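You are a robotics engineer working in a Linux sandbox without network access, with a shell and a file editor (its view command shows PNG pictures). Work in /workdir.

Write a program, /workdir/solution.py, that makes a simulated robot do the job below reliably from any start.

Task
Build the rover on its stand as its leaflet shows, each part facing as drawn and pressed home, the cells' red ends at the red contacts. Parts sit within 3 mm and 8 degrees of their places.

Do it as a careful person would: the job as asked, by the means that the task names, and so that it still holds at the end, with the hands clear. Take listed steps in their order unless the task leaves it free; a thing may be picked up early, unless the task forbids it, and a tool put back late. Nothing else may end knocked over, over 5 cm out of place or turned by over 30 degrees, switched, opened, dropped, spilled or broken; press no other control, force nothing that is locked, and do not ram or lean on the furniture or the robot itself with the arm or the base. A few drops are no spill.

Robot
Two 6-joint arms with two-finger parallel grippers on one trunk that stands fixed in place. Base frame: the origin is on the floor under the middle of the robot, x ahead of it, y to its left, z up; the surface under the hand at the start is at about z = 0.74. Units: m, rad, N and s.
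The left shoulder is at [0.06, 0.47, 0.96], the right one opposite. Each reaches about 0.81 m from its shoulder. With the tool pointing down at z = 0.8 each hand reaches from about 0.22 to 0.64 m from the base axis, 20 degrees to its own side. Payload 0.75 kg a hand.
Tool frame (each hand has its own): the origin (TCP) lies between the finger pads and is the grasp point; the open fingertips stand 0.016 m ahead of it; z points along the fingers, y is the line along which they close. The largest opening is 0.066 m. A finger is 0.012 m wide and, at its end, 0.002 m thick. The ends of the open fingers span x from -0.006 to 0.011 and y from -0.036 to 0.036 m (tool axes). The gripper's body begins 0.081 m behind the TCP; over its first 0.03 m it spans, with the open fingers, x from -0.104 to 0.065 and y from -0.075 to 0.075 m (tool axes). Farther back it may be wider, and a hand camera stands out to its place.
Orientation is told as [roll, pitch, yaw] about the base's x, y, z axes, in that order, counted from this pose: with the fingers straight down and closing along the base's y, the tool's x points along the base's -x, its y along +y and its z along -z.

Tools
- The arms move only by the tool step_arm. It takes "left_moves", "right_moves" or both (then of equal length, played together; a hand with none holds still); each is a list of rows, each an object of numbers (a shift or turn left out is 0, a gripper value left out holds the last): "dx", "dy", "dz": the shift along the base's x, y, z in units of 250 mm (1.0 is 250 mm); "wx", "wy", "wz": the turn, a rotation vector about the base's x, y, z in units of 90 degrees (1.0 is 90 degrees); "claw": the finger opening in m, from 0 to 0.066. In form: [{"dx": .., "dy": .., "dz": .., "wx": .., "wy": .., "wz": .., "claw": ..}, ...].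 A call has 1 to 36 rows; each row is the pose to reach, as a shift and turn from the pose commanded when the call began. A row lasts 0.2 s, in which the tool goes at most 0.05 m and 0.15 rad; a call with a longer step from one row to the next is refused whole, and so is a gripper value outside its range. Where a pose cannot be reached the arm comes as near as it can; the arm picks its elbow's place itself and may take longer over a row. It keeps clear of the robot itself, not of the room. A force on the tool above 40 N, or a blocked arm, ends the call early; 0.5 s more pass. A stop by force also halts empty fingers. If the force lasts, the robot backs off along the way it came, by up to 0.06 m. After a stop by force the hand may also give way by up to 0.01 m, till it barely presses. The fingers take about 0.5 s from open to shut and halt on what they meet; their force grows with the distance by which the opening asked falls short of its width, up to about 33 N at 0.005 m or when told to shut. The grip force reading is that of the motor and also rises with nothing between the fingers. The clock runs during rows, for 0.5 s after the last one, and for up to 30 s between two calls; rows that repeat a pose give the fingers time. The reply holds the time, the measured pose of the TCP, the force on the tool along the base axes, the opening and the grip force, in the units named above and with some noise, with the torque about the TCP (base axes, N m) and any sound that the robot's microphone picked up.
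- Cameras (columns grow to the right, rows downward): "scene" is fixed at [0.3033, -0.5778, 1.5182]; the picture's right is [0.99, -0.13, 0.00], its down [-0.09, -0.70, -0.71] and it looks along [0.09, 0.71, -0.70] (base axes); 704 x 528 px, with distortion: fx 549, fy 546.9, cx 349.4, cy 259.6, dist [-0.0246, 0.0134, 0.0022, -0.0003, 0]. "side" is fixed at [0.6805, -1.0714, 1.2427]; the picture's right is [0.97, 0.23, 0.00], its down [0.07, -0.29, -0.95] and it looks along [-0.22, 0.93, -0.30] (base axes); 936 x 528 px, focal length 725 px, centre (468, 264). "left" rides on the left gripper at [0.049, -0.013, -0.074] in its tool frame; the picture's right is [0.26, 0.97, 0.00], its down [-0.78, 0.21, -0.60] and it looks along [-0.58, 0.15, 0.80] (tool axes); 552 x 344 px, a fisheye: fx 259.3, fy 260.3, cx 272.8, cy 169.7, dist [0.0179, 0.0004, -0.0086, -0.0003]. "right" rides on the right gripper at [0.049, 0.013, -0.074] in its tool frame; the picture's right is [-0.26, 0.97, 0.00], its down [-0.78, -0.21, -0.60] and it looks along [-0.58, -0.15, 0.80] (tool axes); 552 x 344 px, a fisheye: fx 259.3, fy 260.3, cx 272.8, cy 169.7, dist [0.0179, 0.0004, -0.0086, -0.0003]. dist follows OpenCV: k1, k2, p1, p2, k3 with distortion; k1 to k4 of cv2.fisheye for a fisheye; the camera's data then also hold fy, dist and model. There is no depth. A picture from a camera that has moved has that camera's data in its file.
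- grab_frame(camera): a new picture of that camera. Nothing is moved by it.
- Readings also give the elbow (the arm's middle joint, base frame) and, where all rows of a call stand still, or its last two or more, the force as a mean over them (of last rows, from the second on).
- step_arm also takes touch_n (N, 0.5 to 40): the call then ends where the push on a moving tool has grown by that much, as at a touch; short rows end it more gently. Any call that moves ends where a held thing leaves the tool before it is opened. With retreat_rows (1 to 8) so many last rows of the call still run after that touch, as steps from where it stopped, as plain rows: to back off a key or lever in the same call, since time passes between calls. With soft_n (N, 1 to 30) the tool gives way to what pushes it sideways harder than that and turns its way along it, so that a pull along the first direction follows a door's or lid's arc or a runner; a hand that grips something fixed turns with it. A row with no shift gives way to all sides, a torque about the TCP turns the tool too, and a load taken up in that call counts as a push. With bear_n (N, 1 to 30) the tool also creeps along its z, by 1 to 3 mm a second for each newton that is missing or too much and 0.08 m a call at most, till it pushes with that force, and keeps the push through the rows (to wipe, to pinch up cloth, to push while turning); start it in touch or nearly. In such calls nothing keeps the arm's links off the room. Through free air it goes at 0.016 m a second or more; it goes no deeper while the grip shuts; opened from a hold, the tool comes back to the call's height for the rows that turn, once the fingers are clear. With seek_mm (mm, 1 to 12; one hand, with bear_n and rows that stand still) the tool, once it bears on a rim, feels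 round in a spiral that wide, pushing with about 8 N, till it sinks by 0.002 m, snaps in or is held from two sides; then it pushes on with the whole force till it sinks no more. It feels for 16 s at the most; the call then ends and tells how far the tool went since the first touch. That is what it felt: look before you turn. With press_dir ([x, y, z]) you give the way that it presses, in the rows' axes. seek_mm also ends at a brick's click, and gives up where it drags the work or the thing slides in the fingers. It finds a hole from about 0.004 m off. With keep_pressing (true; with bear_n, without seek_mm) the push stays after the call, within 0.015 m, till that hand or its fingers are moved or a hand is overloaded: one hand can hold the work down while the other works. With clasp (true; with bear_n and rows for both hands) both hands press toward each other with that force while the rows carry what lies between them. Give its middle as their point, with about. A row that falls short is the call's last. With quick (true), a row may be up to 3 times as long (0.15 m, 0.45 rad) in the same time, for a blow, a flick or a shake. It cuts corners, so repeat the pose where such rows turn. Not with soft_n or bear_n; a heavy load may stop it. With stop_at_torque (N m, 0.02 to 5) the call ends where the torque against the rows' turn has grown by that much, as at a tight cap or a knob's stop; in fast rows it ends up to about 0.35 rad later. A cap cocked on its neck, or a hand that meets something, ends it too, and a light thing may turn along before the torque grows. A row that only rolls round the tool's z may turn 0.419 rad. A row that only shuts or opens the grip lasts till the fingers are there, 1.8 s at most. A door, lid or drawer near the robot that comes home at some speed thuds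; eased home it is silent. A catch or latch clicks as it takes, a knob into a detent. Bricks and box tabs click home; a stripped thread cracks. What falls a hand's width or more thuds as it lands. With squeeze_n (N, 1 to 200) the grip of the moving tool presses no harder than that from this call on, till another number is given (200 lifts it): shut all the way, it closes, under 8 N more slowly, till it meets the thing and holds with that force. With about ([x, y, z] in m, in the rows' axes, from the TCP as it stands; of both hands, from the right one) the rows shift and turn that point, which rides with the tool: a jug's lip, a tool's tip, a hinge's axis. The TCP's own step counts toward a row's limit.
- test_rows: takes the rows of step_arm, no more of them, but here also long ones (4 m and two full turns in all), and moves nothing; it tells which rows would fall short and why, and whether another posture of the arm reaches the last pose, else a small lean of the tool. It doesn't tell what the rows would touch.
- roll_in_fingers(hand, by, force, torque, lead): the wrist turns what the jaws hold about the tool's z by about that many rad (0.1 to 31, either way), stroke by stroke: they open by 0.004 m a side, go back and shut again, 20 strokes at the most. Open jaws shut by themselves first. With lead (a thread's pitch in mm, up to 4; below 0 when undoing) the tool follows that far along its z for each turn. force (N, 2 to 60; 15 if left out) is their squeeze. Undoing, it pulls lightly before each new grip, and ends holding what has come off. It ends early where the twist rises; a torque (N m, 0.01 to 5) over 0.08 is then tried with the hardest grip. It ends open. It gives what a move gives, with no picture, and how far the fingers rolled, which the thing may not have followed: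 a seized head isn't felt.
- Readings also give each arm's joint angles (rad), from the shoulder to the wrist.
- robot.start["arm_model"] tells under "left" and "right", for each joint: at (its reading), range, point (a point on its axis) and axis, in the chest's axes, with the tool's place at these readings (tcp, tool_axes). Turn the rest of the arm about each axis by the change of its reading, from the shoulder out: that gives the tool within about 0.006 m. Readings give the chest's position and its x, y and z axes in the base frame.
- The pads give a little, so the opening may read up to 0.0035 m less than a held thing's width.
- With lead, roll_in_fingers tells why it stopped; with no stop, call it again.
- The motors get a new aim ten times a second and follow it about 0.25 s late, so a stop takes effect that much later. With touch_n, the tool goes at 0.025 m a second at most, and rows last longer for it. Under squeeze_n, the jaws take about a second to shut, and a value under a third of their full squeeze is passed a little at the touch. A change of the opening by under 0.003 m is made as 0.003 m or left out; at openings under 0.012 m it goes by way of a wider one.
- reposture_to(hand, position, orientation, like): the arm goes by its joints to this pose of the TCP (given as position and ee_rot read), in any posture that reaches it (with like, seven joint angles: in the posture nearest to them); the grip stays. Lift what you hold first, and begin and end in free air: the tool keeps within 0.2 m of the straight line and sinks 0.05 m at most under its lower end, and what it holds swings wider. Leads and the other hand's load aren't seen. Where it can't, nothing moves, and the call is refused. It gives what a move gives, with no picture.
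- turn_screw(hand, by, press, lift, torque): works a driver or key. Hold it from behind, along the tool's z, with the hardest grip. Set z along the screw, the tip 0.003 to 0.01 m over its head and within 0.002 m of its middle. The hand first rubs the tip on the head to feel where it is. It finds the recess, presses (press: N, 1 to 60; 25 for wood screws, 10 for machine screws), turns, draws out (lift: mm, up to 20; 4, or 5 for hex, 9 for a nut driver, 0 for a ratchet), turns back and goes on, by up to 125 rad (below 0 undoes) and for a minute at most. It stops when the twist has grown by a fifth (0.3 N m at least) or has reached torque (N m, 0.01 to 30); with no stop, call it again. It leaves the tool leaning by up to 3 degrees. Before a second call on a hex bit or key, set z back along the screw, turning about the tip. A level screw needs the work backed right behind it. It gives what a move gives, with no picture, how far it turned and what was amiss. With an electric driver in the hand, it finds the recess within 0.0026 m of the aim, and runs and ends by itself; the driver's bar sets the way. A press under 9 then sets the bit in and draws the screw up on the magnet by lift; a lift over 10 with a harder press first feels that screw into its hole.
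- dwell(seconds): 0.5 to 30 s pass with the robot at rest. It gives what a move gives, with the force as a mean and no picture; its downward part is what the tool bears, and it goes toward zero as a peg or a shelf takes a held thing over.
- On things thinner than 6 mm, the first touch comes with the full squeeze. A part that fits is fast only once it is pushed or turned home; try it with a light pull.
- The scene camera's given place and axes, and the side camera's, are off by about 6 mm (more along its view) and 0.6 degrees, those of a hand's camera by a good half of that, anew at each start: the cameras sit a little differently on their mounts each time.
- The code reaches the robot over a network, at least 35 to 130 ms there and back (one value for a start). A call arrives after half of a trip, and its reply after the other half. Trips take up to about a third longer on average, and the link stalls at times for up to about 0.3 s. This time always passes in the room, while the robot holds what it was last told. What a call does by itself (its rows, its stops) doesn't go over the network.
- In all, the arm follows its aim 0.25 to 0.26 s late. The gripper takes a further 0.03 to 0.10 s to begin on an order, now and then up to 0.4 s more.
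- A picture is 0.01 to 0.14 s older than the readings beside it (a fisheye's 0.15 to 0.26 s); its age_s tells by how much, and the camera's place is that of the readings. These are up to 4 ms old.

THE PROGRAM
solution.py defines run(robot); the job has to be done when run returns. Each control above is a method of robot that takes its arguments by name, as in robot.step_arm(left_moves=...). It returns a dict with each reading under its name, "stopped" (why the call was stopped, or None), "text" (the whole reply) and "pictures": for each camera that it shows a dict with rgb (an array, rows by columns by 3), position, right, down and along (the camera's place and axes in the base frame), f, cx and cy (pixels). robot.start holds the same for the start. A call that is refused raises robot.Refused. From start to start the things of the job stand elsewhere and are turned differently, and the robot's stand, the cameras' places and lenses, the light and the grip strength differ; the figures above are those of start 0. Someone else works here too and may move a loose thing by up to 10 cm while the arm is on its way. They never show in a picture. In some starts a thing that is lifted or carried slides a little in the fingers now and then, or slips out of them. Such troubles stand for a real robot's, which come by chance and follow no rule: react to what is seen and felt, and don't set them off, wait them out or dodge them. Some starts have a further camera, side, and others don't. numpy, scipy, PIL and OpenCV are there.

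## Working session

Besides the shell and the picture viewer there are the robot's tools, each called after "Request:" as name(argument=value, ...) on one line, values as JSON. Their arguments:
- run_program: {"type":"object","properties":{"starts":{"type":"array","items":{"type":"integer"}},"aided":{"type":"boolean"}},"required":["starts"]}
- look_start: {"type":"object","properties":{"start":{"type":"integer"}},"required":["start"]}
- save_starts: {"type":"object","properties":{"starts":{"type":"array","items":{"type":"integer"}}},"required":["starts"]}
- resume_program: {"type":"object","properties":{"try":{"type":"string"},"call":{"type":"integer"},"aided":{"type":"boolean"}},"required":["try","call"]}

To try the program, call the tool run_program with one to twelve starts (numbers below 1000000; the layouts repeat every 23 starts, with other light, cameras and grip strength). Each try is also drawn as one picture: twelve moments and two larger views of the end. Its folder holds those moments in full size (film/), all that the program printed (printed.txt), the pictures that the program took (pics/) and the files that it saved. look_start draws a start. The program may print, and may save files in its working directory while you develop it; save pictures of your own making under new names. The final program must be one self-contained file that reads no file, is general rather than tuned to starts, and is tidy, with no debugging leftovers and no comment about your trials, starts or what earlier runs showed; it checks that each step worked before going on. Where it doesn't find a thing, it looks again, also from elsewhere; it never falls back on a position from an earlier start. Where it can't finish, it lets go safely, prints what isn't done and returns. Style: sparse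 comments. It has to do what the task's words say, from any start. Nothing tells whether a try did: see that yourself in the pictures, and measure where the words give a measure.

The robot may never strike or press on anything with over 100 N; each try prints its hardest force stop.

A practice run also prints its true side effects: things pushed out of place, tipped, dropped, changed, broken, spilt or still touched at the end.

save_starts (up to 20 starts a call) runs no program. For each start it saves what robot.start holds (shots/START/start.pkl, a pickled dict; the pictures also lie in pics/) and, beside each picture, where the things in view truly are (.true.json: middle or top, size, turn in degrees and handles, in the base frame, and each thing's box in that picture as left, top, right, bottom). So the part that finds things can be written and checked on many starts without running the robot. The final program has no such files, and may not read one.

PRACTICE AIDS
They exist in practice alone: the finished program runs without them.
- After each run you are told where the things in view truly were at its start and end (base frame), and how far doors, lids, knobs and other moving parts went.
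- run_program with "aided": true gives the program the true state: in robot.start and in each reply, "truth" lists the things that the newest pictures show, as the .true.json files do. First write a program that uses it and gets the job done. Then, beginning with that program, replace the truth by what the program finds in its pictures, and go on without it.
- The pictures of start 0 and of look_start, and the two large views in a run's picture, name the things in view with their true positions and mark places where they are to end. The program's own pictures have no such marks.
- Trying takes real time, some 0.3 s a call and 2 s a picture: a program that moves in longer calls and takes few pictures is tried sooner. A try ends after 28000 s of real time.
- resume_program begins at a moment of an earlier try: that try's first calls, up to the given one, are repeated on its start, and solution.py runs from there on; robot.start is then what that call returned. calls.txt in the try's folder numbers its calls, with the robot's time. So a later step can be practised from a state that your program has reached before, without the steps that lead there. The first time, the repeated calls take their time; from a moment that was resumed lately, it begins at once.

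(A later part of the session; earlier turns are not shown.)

```bash
cd /workdir; cat src/e_arm.py
```

```text
# ---------------------------------------------------------------- arms

# Per joint: rad per N m of weight and of push, and the lag that friction causes without a load.
SAG = np.array([0, 2.6, 2.4, 10, 7, 15]) / 1000
GIVE = np.array([14, 3.4, 2.7, 11, 7, 20]) / 1000
PLAY = np.array([1.2, 3.5, 3, 2.3, 3.3, 2.5]) / 1000
BIG = np.array([False, True, True, False, False, False])
LEAST_BEND, MOST_LAG = 0.4, 0.12
PEDESTAL = np.array([170.0, 830.0])


def gravity_torque(chain, q):
    upper, fore, _, R, elbow, wrist = chain.links(q)
    J, tcp, torque = chain.jacobian(q), wrist + R[:, 2] * HAND_LENGTH, np.zeros(6)
    for mass, at, joints in ((0.8, chain.shoulder + upper @ (20, 0, 206), 2), (0.75, elbow + fore[:, 2] * 190, 3),
                             (0.12, wrist + R[:, 2] * 45, 5), (0.6, tcp + R @ (-24, 0, -90), 6)):
        weight = -9.81e-3 * mass * EZ
        torque[:joints] += (np.r_[weight, np.cross(at - tcp, weight)] @ J)[:joints]
    return torque


class Calibration:
    """Where the fingers truly are at given joint readings, learnt from pictures of the chassis."""

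    LOCAL = np.array([0.04, 0.06, 0.06, 0.15, 0.15, 0.2]) * DEG
    SPAN = np.array([0.25, 0.25, 0.3, 0.5, 0.5, 0.7])
    PROBES = RANDOM.uniform((-0.4, 0.6, 0.45, -1.3, 0.5, -3), (1.2, 1.2, 1.3, 1.3, 1.9, 3), (50, 6))

    def __init__(self, chain):
        self.chain, self.offsets, self.drift, self.sightings = chain, np.zeros(6), np.zeros((16, 3)), []

    def features(self, q):
        """The nudges that each source of error, at its usual size, gives the tool."""
        q = q + self.offsets
        upper, fore, _, R, _, wrist = self.chain.links(q)
        J, torque, nothing = self.chain.jacobian(q), gravity_torque(self.chain, q), np.zeros((3, 2))
        reach = wrist + R[:, 2] * HAND_LENGTH - self.chain.shoulder
        return np.hstack([
            J * np.array([1, 1.5, 2, 3, 3, 3]) * DEG,
            np.r_[np.diag([12.0, 12, 3]), np.zeros((3, 3))],
            np.array([np.r_[np.cross(e, reach), e] for e in (EX, EY)]).T * 0.3 * DEG,
            np.r_[np.c_[upper[:, 2], fore[:, 2]], nothing] * 2,
            np.r_[R, np.zeros((3, 3))] * 2,
            np.r_[nothing, R[:, :2]] * 0.5 * DEG,
            (J * torque)[:, 1:] * np.array([0.2, 0.5, 2, 2, 5]) * DEG,
            (J * np.tanh(torque / (1, 1, 1, 0.05, 0.05, 0.01)))[:, 3:] * 0.5 * DEG]), J * self.LOCAL

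    def kinship(self, a, b):
        return np.exp(-0.5 * (((a[:, None] - b) / self.SPAN) ** 2).sum(2)).repeat(6, 0).repeat(6, 1)

    def add(self, q, T, info):
        self.sightings = self.sightings[:12] + self.sightings[12:][-70:] + [(q, T, info)]
        self.qs = np.array([q for q, _, _ in self.sightings])
        for again in (True, False):
            F, local = (np.vstack(x) for x in zip(*map(self.features, self.qs)))
            covariance = F @ F.T + local @ local.T * self.kinship(self.qs, self.qs)
            errors = []
            for k, (q, T, info) in enumerate(self.sightings):
                rows = slice(6 * k, 6 * k + 6)
                covariance[rows, rows] += (np.linalg.inv(info + belief(50, 20)) + np.linalg.inv(belief(0.2, 0.08))
                                           + 0.3 * local[rows] @ local[rows].T)
                angles = q + self.offsets
                errors.append(between(self.chain.forward(angles), T) + self.chain.jacobian(angles) @ self.offsets)
            self.F, self.local, self.inverse = F, local, np.linalg.inv(covariance)
            self.weights = self.inverse @ np.concatenate(errors)
            if again:
                self.offsets = (F.T @ self.weights)[:6] * np.array([1, 1.5, 2, 3, 3, 3]) * DEG
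        Ts = np.array([self.predict(q)[0] for q in self.PROBES])
        wrists = (self.chain.forward(self.PROBES + self.offsets) - Ts)[:, :3] @ (0, 0, -HAND_LENGTH, 1)
        self.drift = np.linalg.lstsq(Ts.reshape(-1, 16), wrists, rcond=None)[0]

    def rough(self, Ts):
        """The chain's joint angles for many tool poses, and the distance from shoulder to wrist."""
        return self.chain.solve(poses(Ts[..., :3, 3] + Ts.reshape(*Ts.shape[:-2], 16) @ self.drift, Ts[..., :3, :3]))

    def predict(self, q):
        """The tool's pose and its covariance."""
        T, (F, local) = self.chain.forward(q + self.offsets), self.features(q)
        covariance = F @ F.T + 1.3 * local @ local.T
        if not self.sightings:
            return T, covariance
        shared = F @ self.F.T + local @ self.local.T * self.kinship(q[None], self.qs)
        step = shared @ self.weights - self.chain.jacobian(q + self.offsets) @ self.offsets
        return nudged(T, step), covariance - shared @ self.inverse @ shared.T


class Trouble(Exception):
    """A step didn't work."""


class Link:
    """The robot, its latest readings and the count of parts heard to snap home."""

    def __init__(self, robot):
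        self.robot, self.reply, self.snaps = robot, robot.start, 0

    def listen(self, reply):
        sounds = "".join(line for line in reply.get("text", "").splitlines() if line.startswith("heard"))
        self.snaps += ("snap" in sounds) - ("pop" in sounds)
        return reply

    def step(self, **arguments):
        try:
            self.reply = self.listen(self.robot.step_arm(**arguments))
        except self.robot.Refused as refusal:
            raise Trouble(f"a move was refused ({refusal})") from refusal
        return self.reply

    def picture(self, camera):
        return Picture(self.listen(self.robot.grab_frame(camera=camera))["pictures"][camera])


class Arm:
    """q is the joint readings, aim the joint angles last commanded, tool the fingers' true pose."""

    def __init__(self, link, name):
        self.link, self.name, self.side = link, name, -1 if name == "left" else 1
        start = link.reply
        shoulder = start["chest position"] + np.array(start["arm_model"][name]["point"][1]) @ np.array(start["chest axes"])
        self.motors = Chain(self.side, shoulder * 1000)
        self.mount = nominal_mount(self.side)
        self.aim, self.idle, self.drag = self.q - self.sag(self.q), self.force, self.torques
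        self.grey, self.load, self.shunned = None, None, []
        self.home = self.motors.solve(pose((300, -480 * self.side, 1010), TOOL_DOWN))[0]
        self.set_origin(pose())

    def set_origin(self, T):
        self.chain = Chain(self.side, apply(inv(T), self.motors.shoulder), -rotvec(T)[2])
        self.calibration = Calibration(self.chain)

    def reading(self, name):
        return np.array(self.link.reply[f"{self.name}_{name}"])

    @property
    def q(self):
        R = Rotation.from_euler("xyz", self.reading("ee_rot")).as_matrix() @ TOOL_DOWN
        return self.motors.solve(pose(self.reading("position") * 1000, R))[0]

    @property
    def gap(self):
        return float(self.reading("finger_gap")) * 1000

    @property
    def force(self):
        return self.reading("ft_force")

    @property
    def torques(self):
        """What the motors give beyond the arm's weight."""
        J = self.motors.jacobian(self.q)
        return -(self.force @ J[:3] / 1000 + self.reading("torque") @ J[3:])

    @property
    def tool(self):
        return self.calibration.predict(self.q)[0]

    @property
    def lag(self):
        return self.aim + self.sag(self.q) - self.q

    def sag(self, q):
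        return SAG * gravity_torque(self.motors, q)

    def play(self, q):
        return PLAY + 0.58 * BIG * np.abs(self.sag(q))

    def tare(self):
        """Takes the present readings for friction alone."""
        self.idle, self.drag = self.force, self.torques

    def push(self, way):
        return (self.idle - self.force) @ way

    def jacobian(self, q, point):
        q = q + self.calibration.offsets
        return lever(self.chain.forward(q)[:3, :3] @ point) @ self.chain.jacobian(q)

    def turns(self, q, step, point, free=PLAY > 0):
        """Changes of the free joints that come nearest to nudging a point of the tool, with the elbow kept bent."""
        weights, change = np.array([1, 1, 1, 30, 30, 30.0]), np.zeros(6)
        J = weights[:, None] * self.jacobian(q, point)
        change[free] = np.linalg.lstsq(J[:, free], weights * step, rcond=None)[0]
        if change[2] < min(LEAST_BEND - q[2], 0):
            change, free = np.eye(6)[2] * min(LEAST_BEND - q[2], 0), free & (np.arange(6) != 2)
            change[free] = np.linalg.lstsq(J[:, free], weights * step - J @ change, rcond=None)[0]
        return change

    def joints(self, T):
        """Joint readings for a tool pose; at the end of its reach the tool leans instead."""
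        q = self.calibration.rough(T)[0] - self.calibration.offsets
        q += max(LEAST_BEND - q[2], 0) * np.array([0, -0.5, 1, 0, 0, 0])
        for _ in range(4):
            change = self.turns(q, between(self.calibration.predict(q)[0] @ pose(PAD), T @ pose(PAD)), PAD)
            q += change * min(1, 0.1 / (np.abs(change).max() + 1e-9))
        return q

    def reaches(self, T):
        q = self.joints(T)
        return apart(self.calibration.predict(q)[0], T)[1] < 2 * DEG and within_range(q)

    def pedestal_room(self, q):
        """Room between the hand and the robot's own stand, as the robot reckons it."""
        Ts, (centres, radii, _) = self.motors.forward(q), hand_spheres(self.side)
        outside = centres[radii > 20] @ np.swapaxes(Ts[..., :3:2, :3], -1, -2) + Ts[..., None, :3:2, 3] - PEDESTAL
        return (length(outside.clip(0)) - radii[radii > 20]).min(-1)

    def strain(self, Ts):
        """Rough joint readings for many tool poses, and how awkward each is; inf where out of reach."""
        true, reach = self.calibration.rough(Ts)
        q = true - self.calibration.offsets
        room = np.minimum(q - JOINT_RANGE[:, 0], JOINT_RANGE[:, 1] - q)
        room[..., 2] = np.minimum(room[..., 2], np.minimum(q[..., 2], true[..., 2]) - 0.46)
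        room[..., 3] -= 0.5
        room[..., 4] = np.minimum(room[..., 4], q[..., 4] - 0.2)
        cost = np.maximum(1 - room / (0.2, 0.1, 0.4, 0.6, 0.3, 0.3), 0) ** 2 @ (1, 1, 2, 1, 1, 1)
        ok = (room.min(-1) > 0.04) & (reach > 280)
        ok[ok] = self.pedestal_room(q[ok]) > 18
        return q, np.where(ok, cost, np.inf)

    def limb(self, q):
        """Spheres along the forearm."""
        *_, elbow, wrist = self.chain.links(q + self.calibration.offsets)
        return elbow[..., None, :] + (wrist - elbow)[..., None, :] * np.linspace(0, 0.8, 5)[:, None], np.full(5, 50.0)

    # ------------------------------------------------------------ free moves

    def send(self, aims, claw=None, **options):
        """Commands joint angles row by row; False if that was cut short."""
        fine = []
        for a, b in zip([self.aim, *aims], aims):
            pieces = int(max(np.array(apart(*self.motors.forward([a, b]))) / (47, 0.143))) + 1
            fine += list(np.linspace(a, b, pieces + 1)[1:])
        while fine:
            count = 20 if len(fine) > 22 else len(fine)
            start, rows = self.motors.forward(self.aim), []
            for aim in self.motors.forward(fine[:count]):
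                step = between(start, aim) / (250, 250, 250, np.pi / 2, np.pi / 2, np.pi / 2)
                rows.append(dict(zip(("dx", "dy", "dz", "wx", "wy", "wz"), step.tolist())))
                if claw is not None:
                    rows[-1]["claw"] = float(np.clip(claw, 0, 66)) / 1000
            reply = self.link.step(**{f"{self.name}_moves": rows}, **options)
            if reply["stopped"] or "out of reach" in reply["text"]:
                self.aim = self.q
                return False
            self.aim, fine = fine[count - 1], fine[count:]
        return True

    def grip(self, claw, squeeze=200):
        self.send([self.aim] * 3, claw, squeeze_n=squeeze)

    def spaced(self, path, pace):
        """Joint angles for the rows along a path, eased at both ends."""
        fine = np.vstack([np.linspace(a, b, int(np.abs(b - a).max() / 0.02) + 2) for a, b in zip(path, path[1:])])
        Ts = self.motors.forward(fine)
        turn = np.linalg.norm(np.diff(Ts[:, :3, :3], axis=0), axis=(1, 2)) / np.sqrt(2)
        shift = np.linalg.norm(np.diff(Ts[:, :3, 3], axis=0), axis=1)
        rows = np.max([shift / 45, turn / 0.14, np.abs(np.diff(fine, axis=0)).max(1) / 0.2], 0)
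        way = np.r_[0, np.cumsum(rows / pace + 1e-9)]
        n = int(np.ceil(way[-1] + (1 if way[-1] > 1 else 0)))
        strides = np.r_[0.5, np.ones(n - 2), 0.5] if n > 1 else np.ones(1)
        marks = np.cumsum(strides) / strides.sum() * way[-1]
        return np.stack([np.interp(marks, way, column) for column in fine.T], 1)

    def follow(self, path, pace=1.0, claw=None):
        """Runs through joint waypoints, allowing for sag and friction; False if that was cut short."""
        begin = anchor = self.q
        aims, sense = [], np.clip(self.lag / self.play(begin), -1, 1)
        for q in self.spaced([begin, *path], pace):
            moved = np.abs(q - anchor) > 0.001
            sense, anchor = np.where(moved, np.sign(q - anchor), sense), np.where(moved, q, anchor)
            aims.append(q - self.sag(q) + sense * self.play(q))
        if not self.send(aims + aims[-1:], claw):
            return False
        # A lag that friction can't explain means that the command isn't where it was thought to be.
        play, lag = self.play(self.q), self.lag
        likely = lag - 0.3 * (lag - sense * play) * (sense * (self.q - begin) > 0.05)
        self.aim = self.aim + np.clip(likely, -play - 0.006, play + 0.006) - lag
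        self.tare()
        return True

    def glide(self, T, pace=0.5, claw=None):
        """Goes to a tool pose in a straight line."""
        now = self.tool
        step = between(now, T)
        count = int(np.linalg.norm(step[:3]) / 20) + 1
        return self.follow([self.joints(nudged(now, step * k / count)) for k in range(1, count + 1)], pace, claw)

    # ------------------------------------------------------------ fine moves

    def shift(self, step, point):
        """Nudges a point of the tool; the big joints stick when they turn back, so they are spared small turns."""
        q, lag = self.q, self.lag
        change = self.turns(q, step, point)
        change = self.turns(q, step, point, ~(BIG & (change * lag < 0) & (np.abs(change) < 0.004)))
        change *= min(1, 0.03 / (np.abs(change).max() + 1e-9))
        sense = np.sign(change) * (np.abs(change) > 0.001)
        return self.inch(change + sense * np.maximum(0.7 * self.play(q) - sense * lag, 0))

    def inch(self, *changes):
        """Changes the aim; False after a stop, unless that was only for the lag which a firm push brings."""
        if self.send([self.aim + change for change in changes + changes[-1:]]):
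            return True
        reason = self.link.reply["stopped"] or ""
        self.send([self.q - self.sag(self.q)] * 2)
        return "blocked" in reason

    def creep(self, T, point, way, short=0.0):
        """Steers a point of the tool along a way to its place at pose T, or to a touch; gives the distance left.

        Where it would get within the distance short of that place while off its line, it first corrects that."""
        before, stride, waited = np.inf, 0, 0
        for _ in range(40):
            error = between(self.tool @ pose(point), T @ pose(point))
            left = error[:3] @ way
            aside = error[:3] - left * way
            stalled = before - left < 0.35 * stride and stride > 1
            if 1.2 < before - left < np.inf and left > short + 1:
                self.tare()
            dbg_step(self, left, aside, error[3:], way)
            if left < 0.5 or self.push(way) > (3.5 if stalled else 10) or length(self.force - self.idle) > 22:
                break
            stride = min(left, np.clip(left - short - 1, 2, 4))
            if left - stride < short < left - 0.3 and length(aside) > 0.7 and waited < 4:
                stride, waited = 0.3, waited + 1
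            before = left
            if not self.shift(np.r_[(0.8 if left > short - 1.5 else 0.3) * aside + stride * way, 0.6 * error[3:]], point):
                break
        return left

    def bear(self, force, point, way, rub=0.0, aside=0.0):
        """Sets the motors to push along a way, and a little aside; a force of the size rub circles round that push."""
        J, across = self.jacobian(self.q, point)[:3] / 1000, swing(EZ, way)[:, :2].T
        push, relief, lag = force * way + aside, across @ J[:, 0] @ across, self.lag[0]
        # The base joint counts as blocked beyond a certain lag, so a hard push leans to where it needs less of that joint.
        excess = push @ J[:, 0] - np.clip(push @ J[:, 0], -MOST_LAG / GIVE[0], MOST_LAG / GIVE[0])
        push -= unit(relief) * np.clip(excess / length(relief), -0.3 * force, 0.3 * force)
        change = GIVE * (push @ J + (force > 0) * BIG * self.drag - self.torques)
        angles = np.arange(12 if rub else 0) * 40 * DEG + RANDOM.uniform(0, 7)
        rubbing = GIVE * (rub * np.c_[np.cos(angles), np.sin(angles)] @ across @ J)
        changes = np.vstack([0.65 * change, change, change + rubbing, change])
        changes[:, 0] = np.clip(changes[:, 0], -MOST_LAG - lag, MOST_LAG - lag)
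        return self.inch(*changes)

    def ease(self, point, way):
        for _ in range(3):
            if self.push(way) < 2.5:
                break
            self.bear(0, point, way)
```

```bash
cd /workdir; ls runs | tail -12; r=$(ls -d runs/037*218*); cat $r/printed.txt; grep -n "" $r/calls.txt | awk 'NR>1' | tail -60 | cut -c1-220; cat tmp/ho.py
```

```text
036_start191
036_start194
036_start197
036_start204
037_start210
037_start215
037_start218
037_start221
037_start222
037_start223
037_start224
037_start225
Not finished: the arm was stopped on its way. Not in place: fuse, lamp, lamp, computer, heat sink, motor board, scanner, bumper, range sensor, mast, wheel, wheel, wheel, wheel
158:158 312.5 s grab_frame
159:159 315.9 s step_arm
160:160 316.1 s grab_frame
161:161 322.2 s step_arm
162:162 326.3 s step_arm
163:163 326.4 s grab_frame
164:164 328.1 s step_arm
165:165 329.2 s step_arm
166:166 330.3 s step_arm
167:167 331.3 s step_arm
168:168 332.4 s step_arm
169:169 333.4 s step_arm
170:170 334.6 s step_arm
171:171 335.6 s step_arm
172:172 337.5 s step_arm
173:173 339.4 s step_arm
174:174 339.5 s grab_frame
175:175 345.1 s step_arm
176:176 347.8 s step_arm
177:177 347.9 s grab_frame
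178:178 353.1 s step_arm
179:179 354.4 s step_arm
180:180 354.5 s grab_frame
181:181 356.4 s step_arm
182:182 357.5 s step_arm
183:183 358.5 s step_arm
184:184 359.6 s step_arm
185:185 360.6 s step_arm
186:186 361.7 s step_arm
187:187 362.7 s step_arm
188:188 368.8 s step_arm
189:189 370.3 s step_arm
190:190 372.1 s step_arm
191:191 373.6 s step_arm
192:192 375.1 s step_arm
193:193 375.2 s grab_frame
194:194 377.3 s step_arm
195:195 377.4 s grab_frame
196:196 379.5 s step_arm
197:197 379.6 s grab_frame
198:198 381.7 s step_arm
199:199 381.8 s grab_frame
200:200 383.9 s step_arm
201:201 384.0 s grab_frame
202:202 386.2 s step_arm
203:203 386.3 s grab_frame
204:204 388.4 s step_arm
205:205 388.6 s grab_frame
206:206 390.4 s step_arm
207:207 390.5 s grab_frame
208:208 392.3 s step_arm
209:209 392.4 s grab_frame
210:210 394.3 s step_arm
211:211 394.5 s grab_frame
212:212 396.3 s step_arm
213:213 396.5 s grab_frame
214:214 398.3 s step_arm
215:215 399.7 s step_arm
216:216 401.1 s step_arm
217:217 402.9 s step_arm
import sys; sys.path.insert(0,'/workdir')
from V import *
rows=[]
for run in sorted(os.path.basename(r) for pat in sys.argv[1:] for r in glob.glob('/workdir/runs/'+pat+'*')):
    if not os.path.exists(f'/workdir/runs/{run}/log.pkl'): continue
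    lines=open(f'/workdir/runs/{run}/dbg.txt').read().splitlines(); L=Log(run); held=False
    for l in lines:
        if ' pick ' in l: held=False
        if ' next ' in l or ' aside ' in l: held=True
        m=re.match(r'\s*\d+ c(\d+) p(\d+) closed ([a-z ]+) \[(.*)\] gap ([\d.]+) of ([\d.]+)',l)
        if m and held:
            c=int(m[1]); k,r=L.calls[c-1]; t='left' if 'left_moves' in k else 'right'; g={'left':'right','right':'left'}[t]
            k1,r1=L.calls[c]; k2,r2=L.calls[c+1]
            if g+'_moves' not in k1 or r2 is None: print('x',run,l); continue
            j=c-2
            while L.calls[j][1] is not None: j-=1
            r0=L.calls[j-1][1]; rb=L.calls[c-2][1]
            P=lambda r,h: np.array(r[h+'_position'])*1000
            rows.append((run,m[3],float(m[6]),*np.array(m[4].split(),float),float(m[5])-float(m[6]),(r[g+'_finger_gap']-r0[g+'_finger_gap'])*1000,length(P(rb,g)-P(r0,g)),length(P(r1,t)-P(r,t)),length(P(r2,t)-P(r1,t)),r['t']-rb['t']))
pickle.dump(rows,open('ho.pkl','wb'))
A=np.array([r[2:] for r in rows]); print(len(A),'width ex ez gap-w dgiver giver_moved drag_open drag_back secs')
for q in (0,1,5,50,95,99,100): print(q,np.percentile(A,q,axis=0))
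for r in rows:
    if not -1.9<r[5]<-0.3 or abs(r[6])>0.6 or r[7]>2 or r[9]>2.5 or abs(r[3])>5: print(r[0],r[1],np.array(r[2:]))
print()
for r in rows:
    if r[1]=='fuse': print(r[0],np.array(r[2:]))
```

```bash
cd /workdir; sed -n 312,570p src/j_build.py; sed -n 1,210p src/g_parts.py
```

```text
class Builder(Handler):
    """Sets the parts in and presses them home."""

    def place(self, seat, like, height=0.0):
        return shifted(self.rover @ seat.T @ like, -height * seat.push)

    def touch(self, arm, spots, costs, way, avoid=None):
        """Sets the fingertips on the best of these spots; gives the point of the tool that touches."""
        Ts, tips, _ = touches(arm, spots, costs, way, self.obstacles(), avoid)
        for T, tip in zip(Ts[:40:4], tips[::4]):
            route = self.route(arm, arm.joints(shifted(T, -30 * way)), 0)
            if route and arm.follow(route, claw=0):
                self.look(arm)
                dbg("touch", arm.name, apply(T, tip), T[:3, 2], "gap %.1f" % arm.gap)
                if arm.glide(shifted(T, -8 * way), 0.3):
                    arm.creep(shifted(T, 5 * way), tip, way, 5)
                    return tip
        raise Trouble(f"the {arm.name} hand finds no way to press")

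    @staticmethod
    def lift_off(arm, point, way):
        """Takes the fingertips off again, standing them more upright where they cling."""
        arm.ease(point, way)
        begin = arm.tool @ pose(point)
        for turn in (0, 12, 24):
            T = nudged(begin, np.r_[0, 0, 0, unit(np.cross(begin[:3, 2], way)) * turn * DEG]) @ pose(-point)
            if turn:
                arm.glide(T, 0.2)
            arm.glide(shifted(T, -9 * way), 0.1)
            dbg("  lift", arm.name, turn, "%.1f" % apart(T, arm.tool)[0], arm.force)
            if apart(T, arm.tool)[0] > 6 or arm.force @ way < 4:
                break
        arm.glide(shifted(arm.tool, -22 * way), 0.2)

    def swept(self, arm, seat):
        """Spheres that fill the room which an arm takes as it works at a seat."""
        tools = [shifted(arm.tool, k * seat.push) for k in (-20, 0, seat.depth + 12)]
        centres, radii = self.bulk(arm, np.array([arm.joints(T) for T in tools]))
        return centres.reshape(-1, 3), np.tile(radii, len(tools))

    def hold_down(self, arm, avoid=None):
        """Rests the fingertips firmly on the rover; gives the point of the tool that touches."""
        spots = apply(self.rover, np.c_[RESTS, np.full(len(RESTS), 200)])
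        spots[:, 2] -= [cast(self.bodies(), spot + (0, 2, 0), -EZ[None])[0][0] for spot in spots]
        tip = self.touch(arm, spots, (130 / (spots[:, 0] - STAND_END)) ** 2, -EZ, avoid)
        for _ in range(2):
            arm.bear(HOLDING, tip, -EZ)
        return tip

    @contextlib.contextmanager
    def steadied(self, worker, seat):
        """Holds the chassis down with the other hand where a push could tip it; tells whether a push is safe."""
        arm, tip = self.other(worker), None
        if seat.overhangs:
            with contextlib.suppress(Trouble):
                tip = self.hold_down(arm, self.swept(worker, seat))
            dbg("hold" if tip is not None else "no hold")
        yield tip is not None or not seat.overhangs
        if tip is not None:
            self.lift_off(arm, tip, -EZ)

    def watch(self, arm, seat, eyes):
        """Looks at the held part from a second side too, another one than the last of these eyes."""
        part, helper = arm.load, self.other(arm)
        marks = apply(self.held(part), np.vstack([part.skin[:6], [part.kind.tip] * 3]))
        with contextlib.suppress(Trouble):
            self.go_to_view(helper, marks, 160 + part.shape.radius / 3, elevation=35, but=[part],
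                            unlike=[(arm.tool @ arm.mount)[:3, 3]] + eyes[-1:], avoid=self.swept(arm, seat))
            eyes.append((helper.tool @ helper.mount)[:3, 3])
            dbg("  eyes", length(eyes[-1] - marks.mean(0)), np.degrees(np.arccos(unit(eyes[-1] - marks.mean(0)) @ unit((arm.tool @ arm.mount)[:3, 3] - marks.mean(0)))))
        self.check_grip(arm, helper)

    def line_up(self, arm, seat, like, eyes):
        """Holds the part just off its socket."""
        part = arm.load
        for again in (False, True, True):
            if not arm.glide(self.place(seat, like, seat.depth + 10) @ inv(part.grip), 0.2):
                raise Trouble("the arm was stopped on its way")
            grip = part.grip
            if again:
                self.check_grip(arm, self.other(arm))
            else:
                self.watch(arm, seat, eyes)
            if (np.array(part.kind.gap(grip, part.grip)) < (2.5, 2.5 * DEG)).all():
                break
        dbg_facing(part)
        if abs(arm.gap - part.width) > 4:
            raise Trouble(f"the {part.name} has turned in the fingers")
        if part.facing < -0.5:
            part.grip, part.pinched, part.facing = part.grip @ ABOUT_FACE, apply(ABOUT_FACE, part.pinched), -part.facing
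            arm.glide(shifted(arm.tool, -25 * seat.push), 0.2)
            raise Trouble(f"the {part.name} faces the wrong way")
        if not arm.reaches(self.place(seat, like, -2) @ inv(part.grip)):
            arm.shunned.append(arm.tool)
            raise Trouble(f"the {part.name} doesn't reach its seat as it is held")

    def drive(self, arm, seat, goal, firmly):
        """Feels for the socket and, once the part stands in it, presses it in."""
        part, snaps, way = arm.load, self.link.snaps, seat.push
        point, target = apply(part.grip, part.kind.tip), apply(goal, part.kind.tip)

        def errors():
            error = target - apply(arm.tool, point)
            dbg("  feel", -error, "push %.1f" % arm.push(way), arm.force)
            return error @ way, error - (error @ way) * way

        arm.creep(goal @ inv(part.grip), point, way, seat.depth)
        left, aside = errors()
        for force, rub in FEELING:
            if left < seat.inside or length(aside) > 5 or self.link.snaps > snaps:
                break
            firmly &= arm.bear(force, point, way, rub, unit(aside) * np.clip(1.5 * length(aside) - 0.8, 0, 2.5))
            left, aside = errors()
        if firmly and left < seat.inside + 1.4 and length(aside) < 3.5:
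            self.press(arm, point, way, left, snaps)
        arm.ease(point, way)

    def press(self, arm, point, way, travel, snaps):
        """Pushes ever harder until a part has snapped home since that count, or gives way where it shouldn't."""
        begin = apply(arm.tool, point)
        for force, rub in PRESSING:
            moved = apply(arm.tool, point) - begin
            if self.link.snaps > snaps or length(np.cross(moved, way)) > 5 or moved @ way > travel + 3 + 0.2 * arm.push(way):
                break
            if not arm.bear(force, point, way, rub):
                break
            dbg("  press", apply(arm.tool, point) - begin, "push %.1f" % arm.push(way), arm.force, self.link.snaps - snaps)

    def perched(self, part, seat, T):
        """Whether a part at pose T stands in its socket."""
        goal = self.place(seat, pose())
        error = apply(T, part.kind.tip) - apply(goal, part.kind.tip)
        return (part.kind.gap(T, goal)[1] < 8 * DEG and length(np.cross(error, seat.push)) < 2.2
                and -3 < -error @ seat.push < seat.inside + 0.5)

    def settle(self, part, seat):
        part.seat, part.T = seat, self.place(seat, pose())

    def insert(self, seat, arm, like):
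        """Sets the held part in its socket and lets go once it has snapped home or stands there safely."""
        part, snaps, eyes = arm.load, self.link.snaps, []
        part.pressed = 0
        self.carry(arm, self.place(seat, like, seat.depth + 25))
        for attempt in range(3):
            self.line_up(arm, seat, like, eyes)
            dbg("peck", part.name, attempt)
            astray = 0.5 * attempt * unit(np.cross(seat.push, RANDOM.normal(size=3)))
            with self.steadied(arm, seat) as safe:
                self.drive(arm, seat, shifted(self.place(seat, like), astray), safe)
            if self.link.snaps <= snaps:
                self.watch(arm, seat, eyes)
                dbg("unsnapped", part.name, ang(between(self.place(seat, like) @ pose(part.kind.tip), self.held(part) @ pose(part.kind.tip))))
            if self.link.snaps > snaps or self.perched(part, seat, self.held(part)):
                self.let_go(arm, self.held(part))
                if self.link.snaps > snaps:
                    self.settle(part, seat)
                self.look(arm)
                dbg_after(self, arm, part, seat, like)
                return
            arm.glide(shifted(arm.tool, -(seat.depth + 5) * seat.push), 0.1)
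        arm.shunned.append(self.place(seat, like) @ inv(part.grip))
        raise Trouble(f"the {part.name} doesn't go in")

    def press_home(self, part, seat):
        """Presses a part that stands in its socket home with the fingertips."""
        goal, snaps = self.place(seat, pose()), self.link.snaps
        height = (apply(goal, part.kind.tip) - apply(part.T, part.kind.tip)) @ seat.push
        spots, costs = apply(goal, seat.tops) - height * seat.push, np.zeros(len(seat.tops))
        arm = min(self.arms, key=lambda arm: touches(arm, spots, costs, seat.push, self.obstacles())[2].min(initial=99)
                  + unsteadiness(self.other(arm), seat))
        self.park(self.other(arm))
        tip = self.touch(arm, spots, costs, seat.push)
        arm.shunned.append(arm.tool)
        with self.steadied(arm, seat) as safe:
            if safe:
                self.press(arm, tip, seat.push, max(height, 0) + 1, snaps)
                part.pressed += 1
            arm.ease(tip, seat.push)
        self.lift_off(arm, tip, seat.push)
        if self.link.snaps > snaps:
            self.settle(part, seat)
        self.look(arm)
        dbg("pressed home", part.name, bool(part.seat), "%.1f" % height)

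    def advance(self, seat, part):
        """Takes a part one step toward its seat; True once it is home."""
        if part.holder:
            self.forward(Seating(self, part, seat), functools.partial(self.insert, seat))
            return bool(part.seat)
        self.examine(part)
        shift, turn = part.kind.gap(part.T, self.place(seat, pose()))
        dbg("lies", part.name, "%.1f %.1f" % (shift, turn / DEG), part.pressed)
        if not self.perched(part, seat, part.T):
            self.obtain(Seating(self, part, seat))
        elif part.pressed < 3:
            self.press_home(part, seat)
        elif shift < 2 and turn < 4 * DEG:
            self.settle(part, seat)
        else:
            self.fetch(Seating(self, part, seat), -(seat.depth + 12) * seat.push)
        return bool(part.seat)

    def level(self):
        """Draws a chassis that has caught tilted on its stand toward its raised end, until it drops back."""
        for _ in range(4):
            tilt, arm = rotvec(self.rover)[1], min(self.arms, key=lambda arm: length(arm.chain.shoulder))
            if abs(tilt) < DEG or any(hand.load for hand in self.arms):
                return
            with contextlib.suppress(Trouble):
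                self.park(self.other(arm))
                tip, way = self.hold_down(arm), -np.sign(tilt) * EX
                begin = apply(arm.tool, tip)
                for force in (5, 7, 9, 10, 11):
                    arm.bear(HOLDING, tip, -EZ, 0, force * way)
                    dbg("  draw", force, apply(arm.tool, tip), arm.force)
                    if (apply(arm.tool, tip) - begin) @ way > 4:
                        break
                self.lift_off(arm, tip, -EZ)
            for elevation in (45, 65):
                with contextlib.suppress(Trouble):
                    self.look(self.observer(CHASSIS.middle, 220, elevation=elevation))

    def fill(self, seat):
        # A part that lies far away has to come near while another is still loose and can rake it in.
        early = ("mast",) if seat is SEATS[0] else ("mast", "range sensor") if seat.name == "bumper" else ()
        for name in early:
            with contextlib.suppress(Trouble):
                self.persist(name, self.bring_near)
        while not any(part.seat is seat for part in self.parts):
            self.persist(seat.name, functools.partial(self.advance, seat), seat.T[:3, 3])
            snaps = self.link.snaps
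            self.stand_back()
            for part in self.parts:
                if part.seat is seat and self.link.snaps < snaps:
                    dbg("!! popped", part.name)
                    part.seat = None
        self.level()

    def stand_back(self):
        """Lays down whatever is still held and takes the hands away."""
        for arm in sorted(self.arms, key=lambda arm: bool(arm.load)):
            with contextlib.suppress(Trouble):
                if arm.load:
                    self.put_aside(arm)
            with contextlib.suppress(Trouble):
                self.park(arm)


def run(robot):
    builder = Builder(robot, [Part(seat.name) for seat in SEATS])
    try:
        builder.survey(pictures=builder.set_up())
        for seat in SEATS:
            builder.fill(seat)
    except Trouble as trouble:
        print(f"Not finished: {trouble}. Not in place:", ", ".join(part.name for part in builder.parts if not part.seat))
    builder.stand_back()


# ---------------------------------------------------------------- parts

class Kind:
    """A kind of part: its shape, telling colours, the side it lies safely on, where to pinch it and its symmetry."""

    def __init__(self, solids, keys, underside, pinches, turns=1, axis=EZ, flips=False, edge=(0, 0, 0)):
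        self.shape, self.keys, self.axis, self.round = Shape(solids, 0.7), keys, axis, turns > 4
        self.pinches, self.edge = pinches, edge
        shape = self.shape
        self.symmetries = np.array([pose(shape.middle, rot(axis * 2 * np.pi * k / turns) @ flip) @ pose(-shape.middle)
                                    for flip in [np.eye(3), rot(EZ * np.pi)][:1 + flips] for k in range(turns)])
        self.tip = self.symmetries[:, :3, 3].mean(0)
        self.skin = shape.points[np.argsort(shape.lot)[:70]]
        self.corners = shape.vertices[ConvexHull(shape.vertices).vertices]
        mass = shape.halves.prod(1)
        self.centre = mass @ shape.centres / mass.sum()
        planes = hull(self.corners)[0]
        heights = -(planes[:, :3] @ self.centre + planes[:, 3])
        self.downs = np.array([n for n, h in zip(planes[:, :3], heights) if (planes[:, :3] @ n * h - heights).max() < 1e-3])
        self.rests = []
        for down in self.downs:
            if all((self.symmetries[:, :3, :3] @ down @ R[2]).min() > -0.98 for R in self.rests):
                self.rests.append(swing(down, -EZ))
        self.lying = self.laid(swing(self.downs[np.argmax(self.downs @ underside)], -EZ), np.zeros(3))

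    def grasps(self):
        return Grasps(self)

    def edgewise(self, Gs):
        """Whether grasps hold the part by a thin edge, which a hard squeeze could shoot out of the fingers."""
        return np.abs(Gs[..., :3, 1] @ self.edge) > 0.9

    def lowest(self, Ts):
        return (Ts[..., 2, :3] @ self.corners.T).min(-1) + Ts[..., 2, 3]

    def laid(self, R, spot, floor=0.0):
        """Poses with the given rotations, their middle over a spot and their lowest point on a floor."""
        Ts = poses(spot - R @ self.shape.middle, R)
        Ts[..., 2, 3] += floor - self.lowest(Ts)
        return Ts

    def unrest(self, Ts):
        """How far poses are from lying flat on the mat, from 0 to 1."""
        tilt = np.arccos(np.clip((-Ts[:, 2, :3] @ self.downs.T).max(1), -1, 1))
        return 1 - np.exp(-(tilt / (10 * DEG)) ** 2 - (self.lowest(Ts) / 5) ** 2)

    def gap(self, A, B):
        """Shift of the middle and turn from pose A to pose B, symmetry aside."""
        traces = np.einsum("ij,kij->k", A[:3, :3].T @ B[:3, :3], self.symmetries[:, :3, :3])
        turn = np.arccos(np.clip((traces.max() - 1) / 2, -1, 1))
        if self.round:
            cosine = (A[:3, :3] @ self.axis) @ (B[:3, :3] @ self.axis)
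            turn = np.arccos(min(1, abs(cosine) if len(self.symmetries) > 24 else max(cosine, -1)))
        return np.linalg.norm(apply(A, self.shape.middle) - apply(B, self.shape.middle)), turn

    def distinct(self, Ts, count, shift, turn):
        kept = []
        for T in Ts:
            if len(kept) < count and all((np.array(self.gap(K, T)) > (shift, turn * DEG)).any() for K in kept):
                kept.append(T)
        return np.array(kept)

    def scorer(self, pictures, spot, reach):
        clues = [Clues(picture, spot, self.shape.radius + reach) for picture in pictures]
        support = supporter(self.shape, clues, 1.0 if self.keys else 2.0)
        return lambda Ts, spread: (support(Ts, spread) - 0.12 * self.unrest(Ts)
                                   - 0.05 * np.maximum(-self.lowest(Ts) - 2 - spread / 2, 0))

    def guesses(self, score, spot, doubt, known=()):
        """Likely poses of a loose part whose middle is about doubt mm from a spot; the best comes first."""
        R = (about(2, np.arange(36) * 10 * DEG)[:, None] @ np.array(self.rests)).reshape(-1, 3, 3)
        R = np.concatenate([np.resize(R, (1300, 3, 3)), Rotation.random(900, random_state=RANDOM).as_matrix()])
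        Ts = self.laid(R, spot + RANDOM.normal(size=(len(R), 3)) * doubt * 0.6)
        lift = np.maximum(spot[2] - Ts[:, 2, :3] @ self.shape.middle - Ts[:, 2, 3], 0)
        Ts[:, 2, 3] += lift * (RANDOM.random(len(Ts)) < 0.4)
        size = max(2.5, self.shape.radius / 6)
        Ts = self.distinct(Ts[np.argsort(-score(Ts, max(size, doubt / 2)))[:200]], 14, 2.5 * size, 28)
        Ts = np.concatenate([Ts, np.reshape(known, (-1, 4, 4))])
        turn = min(14, 400 / self.shape.radius)
        Ts = anneal(score, Ts, self.shape.middle, size * np.array([1, 0.8, 0.6, 0.5]), turn * np.array([1, 0.8, 0.6, 0.5]))[0]
        R = Ts[0, :3, :3] @ np.concatenate([about(axis, np.arange(1, 18) * 20 * DEG) for axis in range(3)])
        turned = self.laid(R, apply(Ts[0], self.shape.middle), max(self.lowest(Ts[0]), 0))
        turned = turned[np.argsort(-score(turned, size))]
        Ts = np.concatenate([self.distinct(Ts, 5, size, 15), self.distinct(turned, 4, size, 15)])
        scale = np.array([0.5, 0.4, 0.3, 0.2, 0.15])
        return anneal(score, Ts, self.shape.middle, size * scale, turn * scale, 36)


class Grasps:
    """Tool poses in a part's frame that pinch it, with their widths and costs."""

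    def __init__(self, kind):
        Ts, widths, costs, family = map(np.concatenate, zip(*itertools.starmap(self.pinching, kind.pinches)))
        centres, radii = hand_at(Ts, widths + 6)
        free = clearance([(kind.shape, pose())], centres, radii, 3) > 0
        self.Ts, self.widths, self.costs = Ts[free], widths[free], costs[free]
        self.family = np.unique(family[free], axis=0, return_inverse=True)[1].ravel()
        self.laying = lying_cost(kind, self.Ts, self.widths)

    @staticmethod
    def pinching(axis, centre, half, cost):
        """Grasps across a block: from all round, at several spots and depths."""
        closing, half = np.eye(3)["xyz".index(axis)], np.array(half, float)
        u, v = np.eye(3)[closing == 0]
        spots = [np.linspace(-1, 1, 5 if h >= 11 else 3) * (h - 3) if h >= 5.5 else [0] for h in (half @ u, half @ v)]
        angle, flip, a, b, back = np.array(list(itertools.product(range(0, 360, 15), (-1, 1), *spots, (0, 1.2, 2.4, 3.6)))).T
        y, z = np.outer(flip, closing), np.outer(np.cos(angle * DEG), u) + np.outer(np.sin(angle * DEG), v)
        R = np.stack([np.cross(y, z), y, z], -1)
        pads = np.outer(a, u) + np.outer(b, v) - back[:, None] * z
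        patch = np.array([(i, 0, k) for i in range(-4, 5, 2) for k in range(-4, 5, 2)]) @ R.transpose(0, 2, 1) + pads[:, None]
        overlap = np.clip((half - np.abs(patch)) / 2 + 0.5, 0, 1)[..., closing == 0].prod(2).mean(1)
        overlap /= overlap.max()
        family = np.c_[angle // 30, flip, (pads + centre + back[:, None] * z) // 14, np.abs(y)]
        Ts, widths = poses(pads + centre - R @ PAD, R), np.full(len(R), 2 * half @ closing)
        return [x[overlap > 0.4] for x in (Ts, widths, cost + 0.12 * back + 1.5 * (1 - overlap), family)]

    def best(self, costs, count):
        """Indices of the cheapest grasps that differ from each other."""
        order = np.argsort(costs)[:np.isfinite(costs).sum()]
        return order[np.sort(np.unique(self.family[order], return_index=True)[1])][:count]


def tightness(room):
    return np.where(room > 0.2, 1.5 * np.exp(-np.abs(room)), np.inf)


def lying_cost(kind, Ts, widths):
    """What it costs to set a part down on the mat, or take it from there, with each grasp."""
    centres, radii = hand_at(Ts, widths + 6)
    up = (kind.lying @ kind.symmetries)[:, 2]
    up = np.unique(up.round(3), axis=0)
    return np.min([tightness((centres @ row[:3] + row[3] - radii).min(1)) + 2 * (1 + Ts[:, :3, 2] @ row[:3]) for row in up], 0)


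# A pinch is a closing axis, the middle and half sizes of the block between the fingers, and a cost.
KINDS = {
    "cell": Kind(cell(), ("lime",), -EZ, [("x", (0, 0, 9), (9, 11, 4), 0)], 24, EY),
    "wheel": Kind(wheel(), ("yellow",), EY, [
        ("x", (0, 0, 0), (27.7, 8, 4), 0), ("y", (0, 0, 21), (5.4, 10, 5), 0.5)], 24, EY, True),
    "computer": Kind(computer(), ("green",), -EZ, [
        ("y", (35.5, 0, 9.1), (8.4, 15.2, 7.5), 0.3), ("x", (35.5, 0, 9.1), (8.4, 10, 7.5), 0.6),
        ("y", (-27, 0, 5.6), (4.6, 14.7, 4), 0.5), ("x", (-27, 0, 5.6), (4.6, 10, 4), 0.5),
        ("y", (6, 0, 3.9), (5, 12.2, 2.3), 1), ("x", (6, 0, 3.9), (12.2, 5, 2.3), 1),
        ("z", (0, 22, 0.8), (25, 5, 0.8), 2.5), ("z", (0, -22, 0.8), (25, 5, 0.8), 2.5)]),
    "bumper": Kind(bumper(), ("red",), EX, [("x", (0, 0, 14), (6, 40, 6), 0), ("z", (0, 33, 14), (6, 13, 6), 0.3),
                                            ("z", (0, -33, 14), (6, 13, 6), 0.3)], 2),
    "motor board": Kind(motor_board(), ("red", "blue"), -EX, [
        ("y", (0, 0, 8.3), (12, 20, 0.8), 0.5), ("y", (-7, 0, 13.5), (4.3, 19.3, 5.2), 0.3),
        ("x", (-7, 0, 14), (4.3, 5, 4.7), 0.5), ("x", (0, 0, 8.3), (12, 14, 0.8), 0.7),
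        ("z", (7, 0, 8.5), (4, 5, 1.0), 2), ("y", (0, 0, 3.7), (2.2, 12.5, 3.7), 0.7)]),
    "range sensor": Kind(range_sensor(), ("teal",), -EX, [
        ("y", (0, 0, 21.5), (1.2, 22.5, 10.5), 0), ("x", (-6.2, 13, 21.8), (7.4, 5.4, 5.4), 0.3),
        ("x", (-6.2, -13, 21.8), (7.4, 5.4, 5.4), 0.3), ("y", (0, 0, 3), (1.2, 5, 3), 1.4)]),
    "fuse": Kind(fuse(), ("pink",), EX, [
        ("y", (0, 0, 15), (2.5, 9.5, 5), 0), ("y", (0, 0, 10), (2.5, 9.5, 3), 0.3),
        ("x", (0, 0, 13.5), (2.5, 5, 6.5), 0.8), ("z", (0, 0, 10), (2.5, 5, 10), 1.5)], 2, edge=EZ),
    "heat sink": Kind(heat_sink(), ("copper",), -EZ, [("y", (0, 0, 8), (10, 10, 8), 0), ("z", (0, 0, 8), (10, 10, 8), 1)], 4),
    "lamp": Kind(lamp(), ("orange",), -EZ, [("y", (0, 0, 14), (4, 7, 6), 0), ("y", (0, 0, 4), (3, 3.5, 4), 1.5)], 24),
    "scanner": Kind(scanner(), ("white",), -EZ, [("y", (0, 0, 23), (4, 21, 11), 0), ("y", (0, 0, 6), (4, 6, 5.4), 1.5)], 24),
    "mast": Kind(mast(), (), -EX, [("y", (0, 0, 43), (5.4, 7, 28), 0), ("x", (0, 0, 43), (8, 5.4, 28), 0),
                                   ("y", (0, 0, 88), (9, 17, 13), 0.1), ("x", (0, 0, 98), (9, 13, 4), 0.8)]),
}


class Part:
    """T is where it lies, None while that isn't known; grip is its pose in its holder's tool frame."""

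    def __init__(self, name):
        self.name, self.kind = name, KINDS[name]
        self.shape, self.skin = self.kind.shape, self.kind.skin
        self.T = self.holder = self.grip = self.width = self.pinched = self.seat = None
        self.dismissed, self.likeness, self.facing, self.pressed = [], 0.0, 0.0, 0

    def taken(self, arm, grip, width, likeness):
        arm.load, self.holder, self.grip, self.width, self.likeness = self, arm, grip, width, likeness
        self.pinched = apply(inv(grip), PAD)

    @property
    def middle(self):
        return apply(self.T, self.shape.middle)


# A push beyond the end of the stand tips the chassis, unless a fingertip holds it down on one of the rests.
STAND_END, RESTS = -65.7, np.array([(74, 0), (42.6, 7), (42.6, -7)])


class Seat:
    """A part's place on the chassis: how high above it the part meets the rim and is surely in, and where to press it."""

    def __init__(self, name, at, depth, inside, tops, push=-EZ):
        self.name, self.T, self.depth, self.inside, self.tops, self.push = name, pose(at), depth, inside, tops, push
        self.overhangs = at[0] < STAND_END


SEATS = [Seat("cell", (x, 0, 56.5), 16, 10, [(0, 0, 18)]) for x in (24.0, -9.8)]
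SEATS += [Seat("fuse", (63.8, -28.8, 56.2), 7, 4.2, [(0, 0, 20)])]
SEATS += [Seat("lamp", (-58.55, y, 55.4), 8, 4.8, [(0, 0, 24)]) for y in (-30.75, 30.75)]
SEATS += [Seat("computer", (7.1, 0, 81.5), 6, 2.8, [(6, 0, 2.4), (-12, 0, 1.6)]),
          Seat("heat sink", (13.1, 0, 83.9), 4, 1.8, [(0, 0, 16)]),
          Seat("motor board", (-19.9, 0, 83.6), 7.5, 4.3, [(1, 0, 9.1), (-4.5, 5, 18.7), (-4.5, -5, 18.7)]),
          Seat("scanner", (86.6, 0, 65.5), 12, 8, [(-2, 0, 36)]),
          Seat("bumper", (-104.25, 0, 55.05), 8, 4.8, [(0, 0, 20)]),
          Seat("range sensor", (-81.4, 0, 58.4), 11, 7, [(0, 0, 32)]),
          Seat("mast", (-55.55, 0, 56.45), 12, 8, [(0, 0, 102)])]
SEATS += [Seat("wheel", (x, side * 56.7, 40.7), 12, 7, [(0, side * 9, 7)], -side * EY)
          for side in (-1, 1) for x in (59.0, -44.5)]
RACKED = {"cell": [pose((x, 159.8, 4)) for x in (-75.7, -115.7)], "wheel": [pose((92.2, 171 + 46 * k, 31.7)) for k in range(4)]}
```

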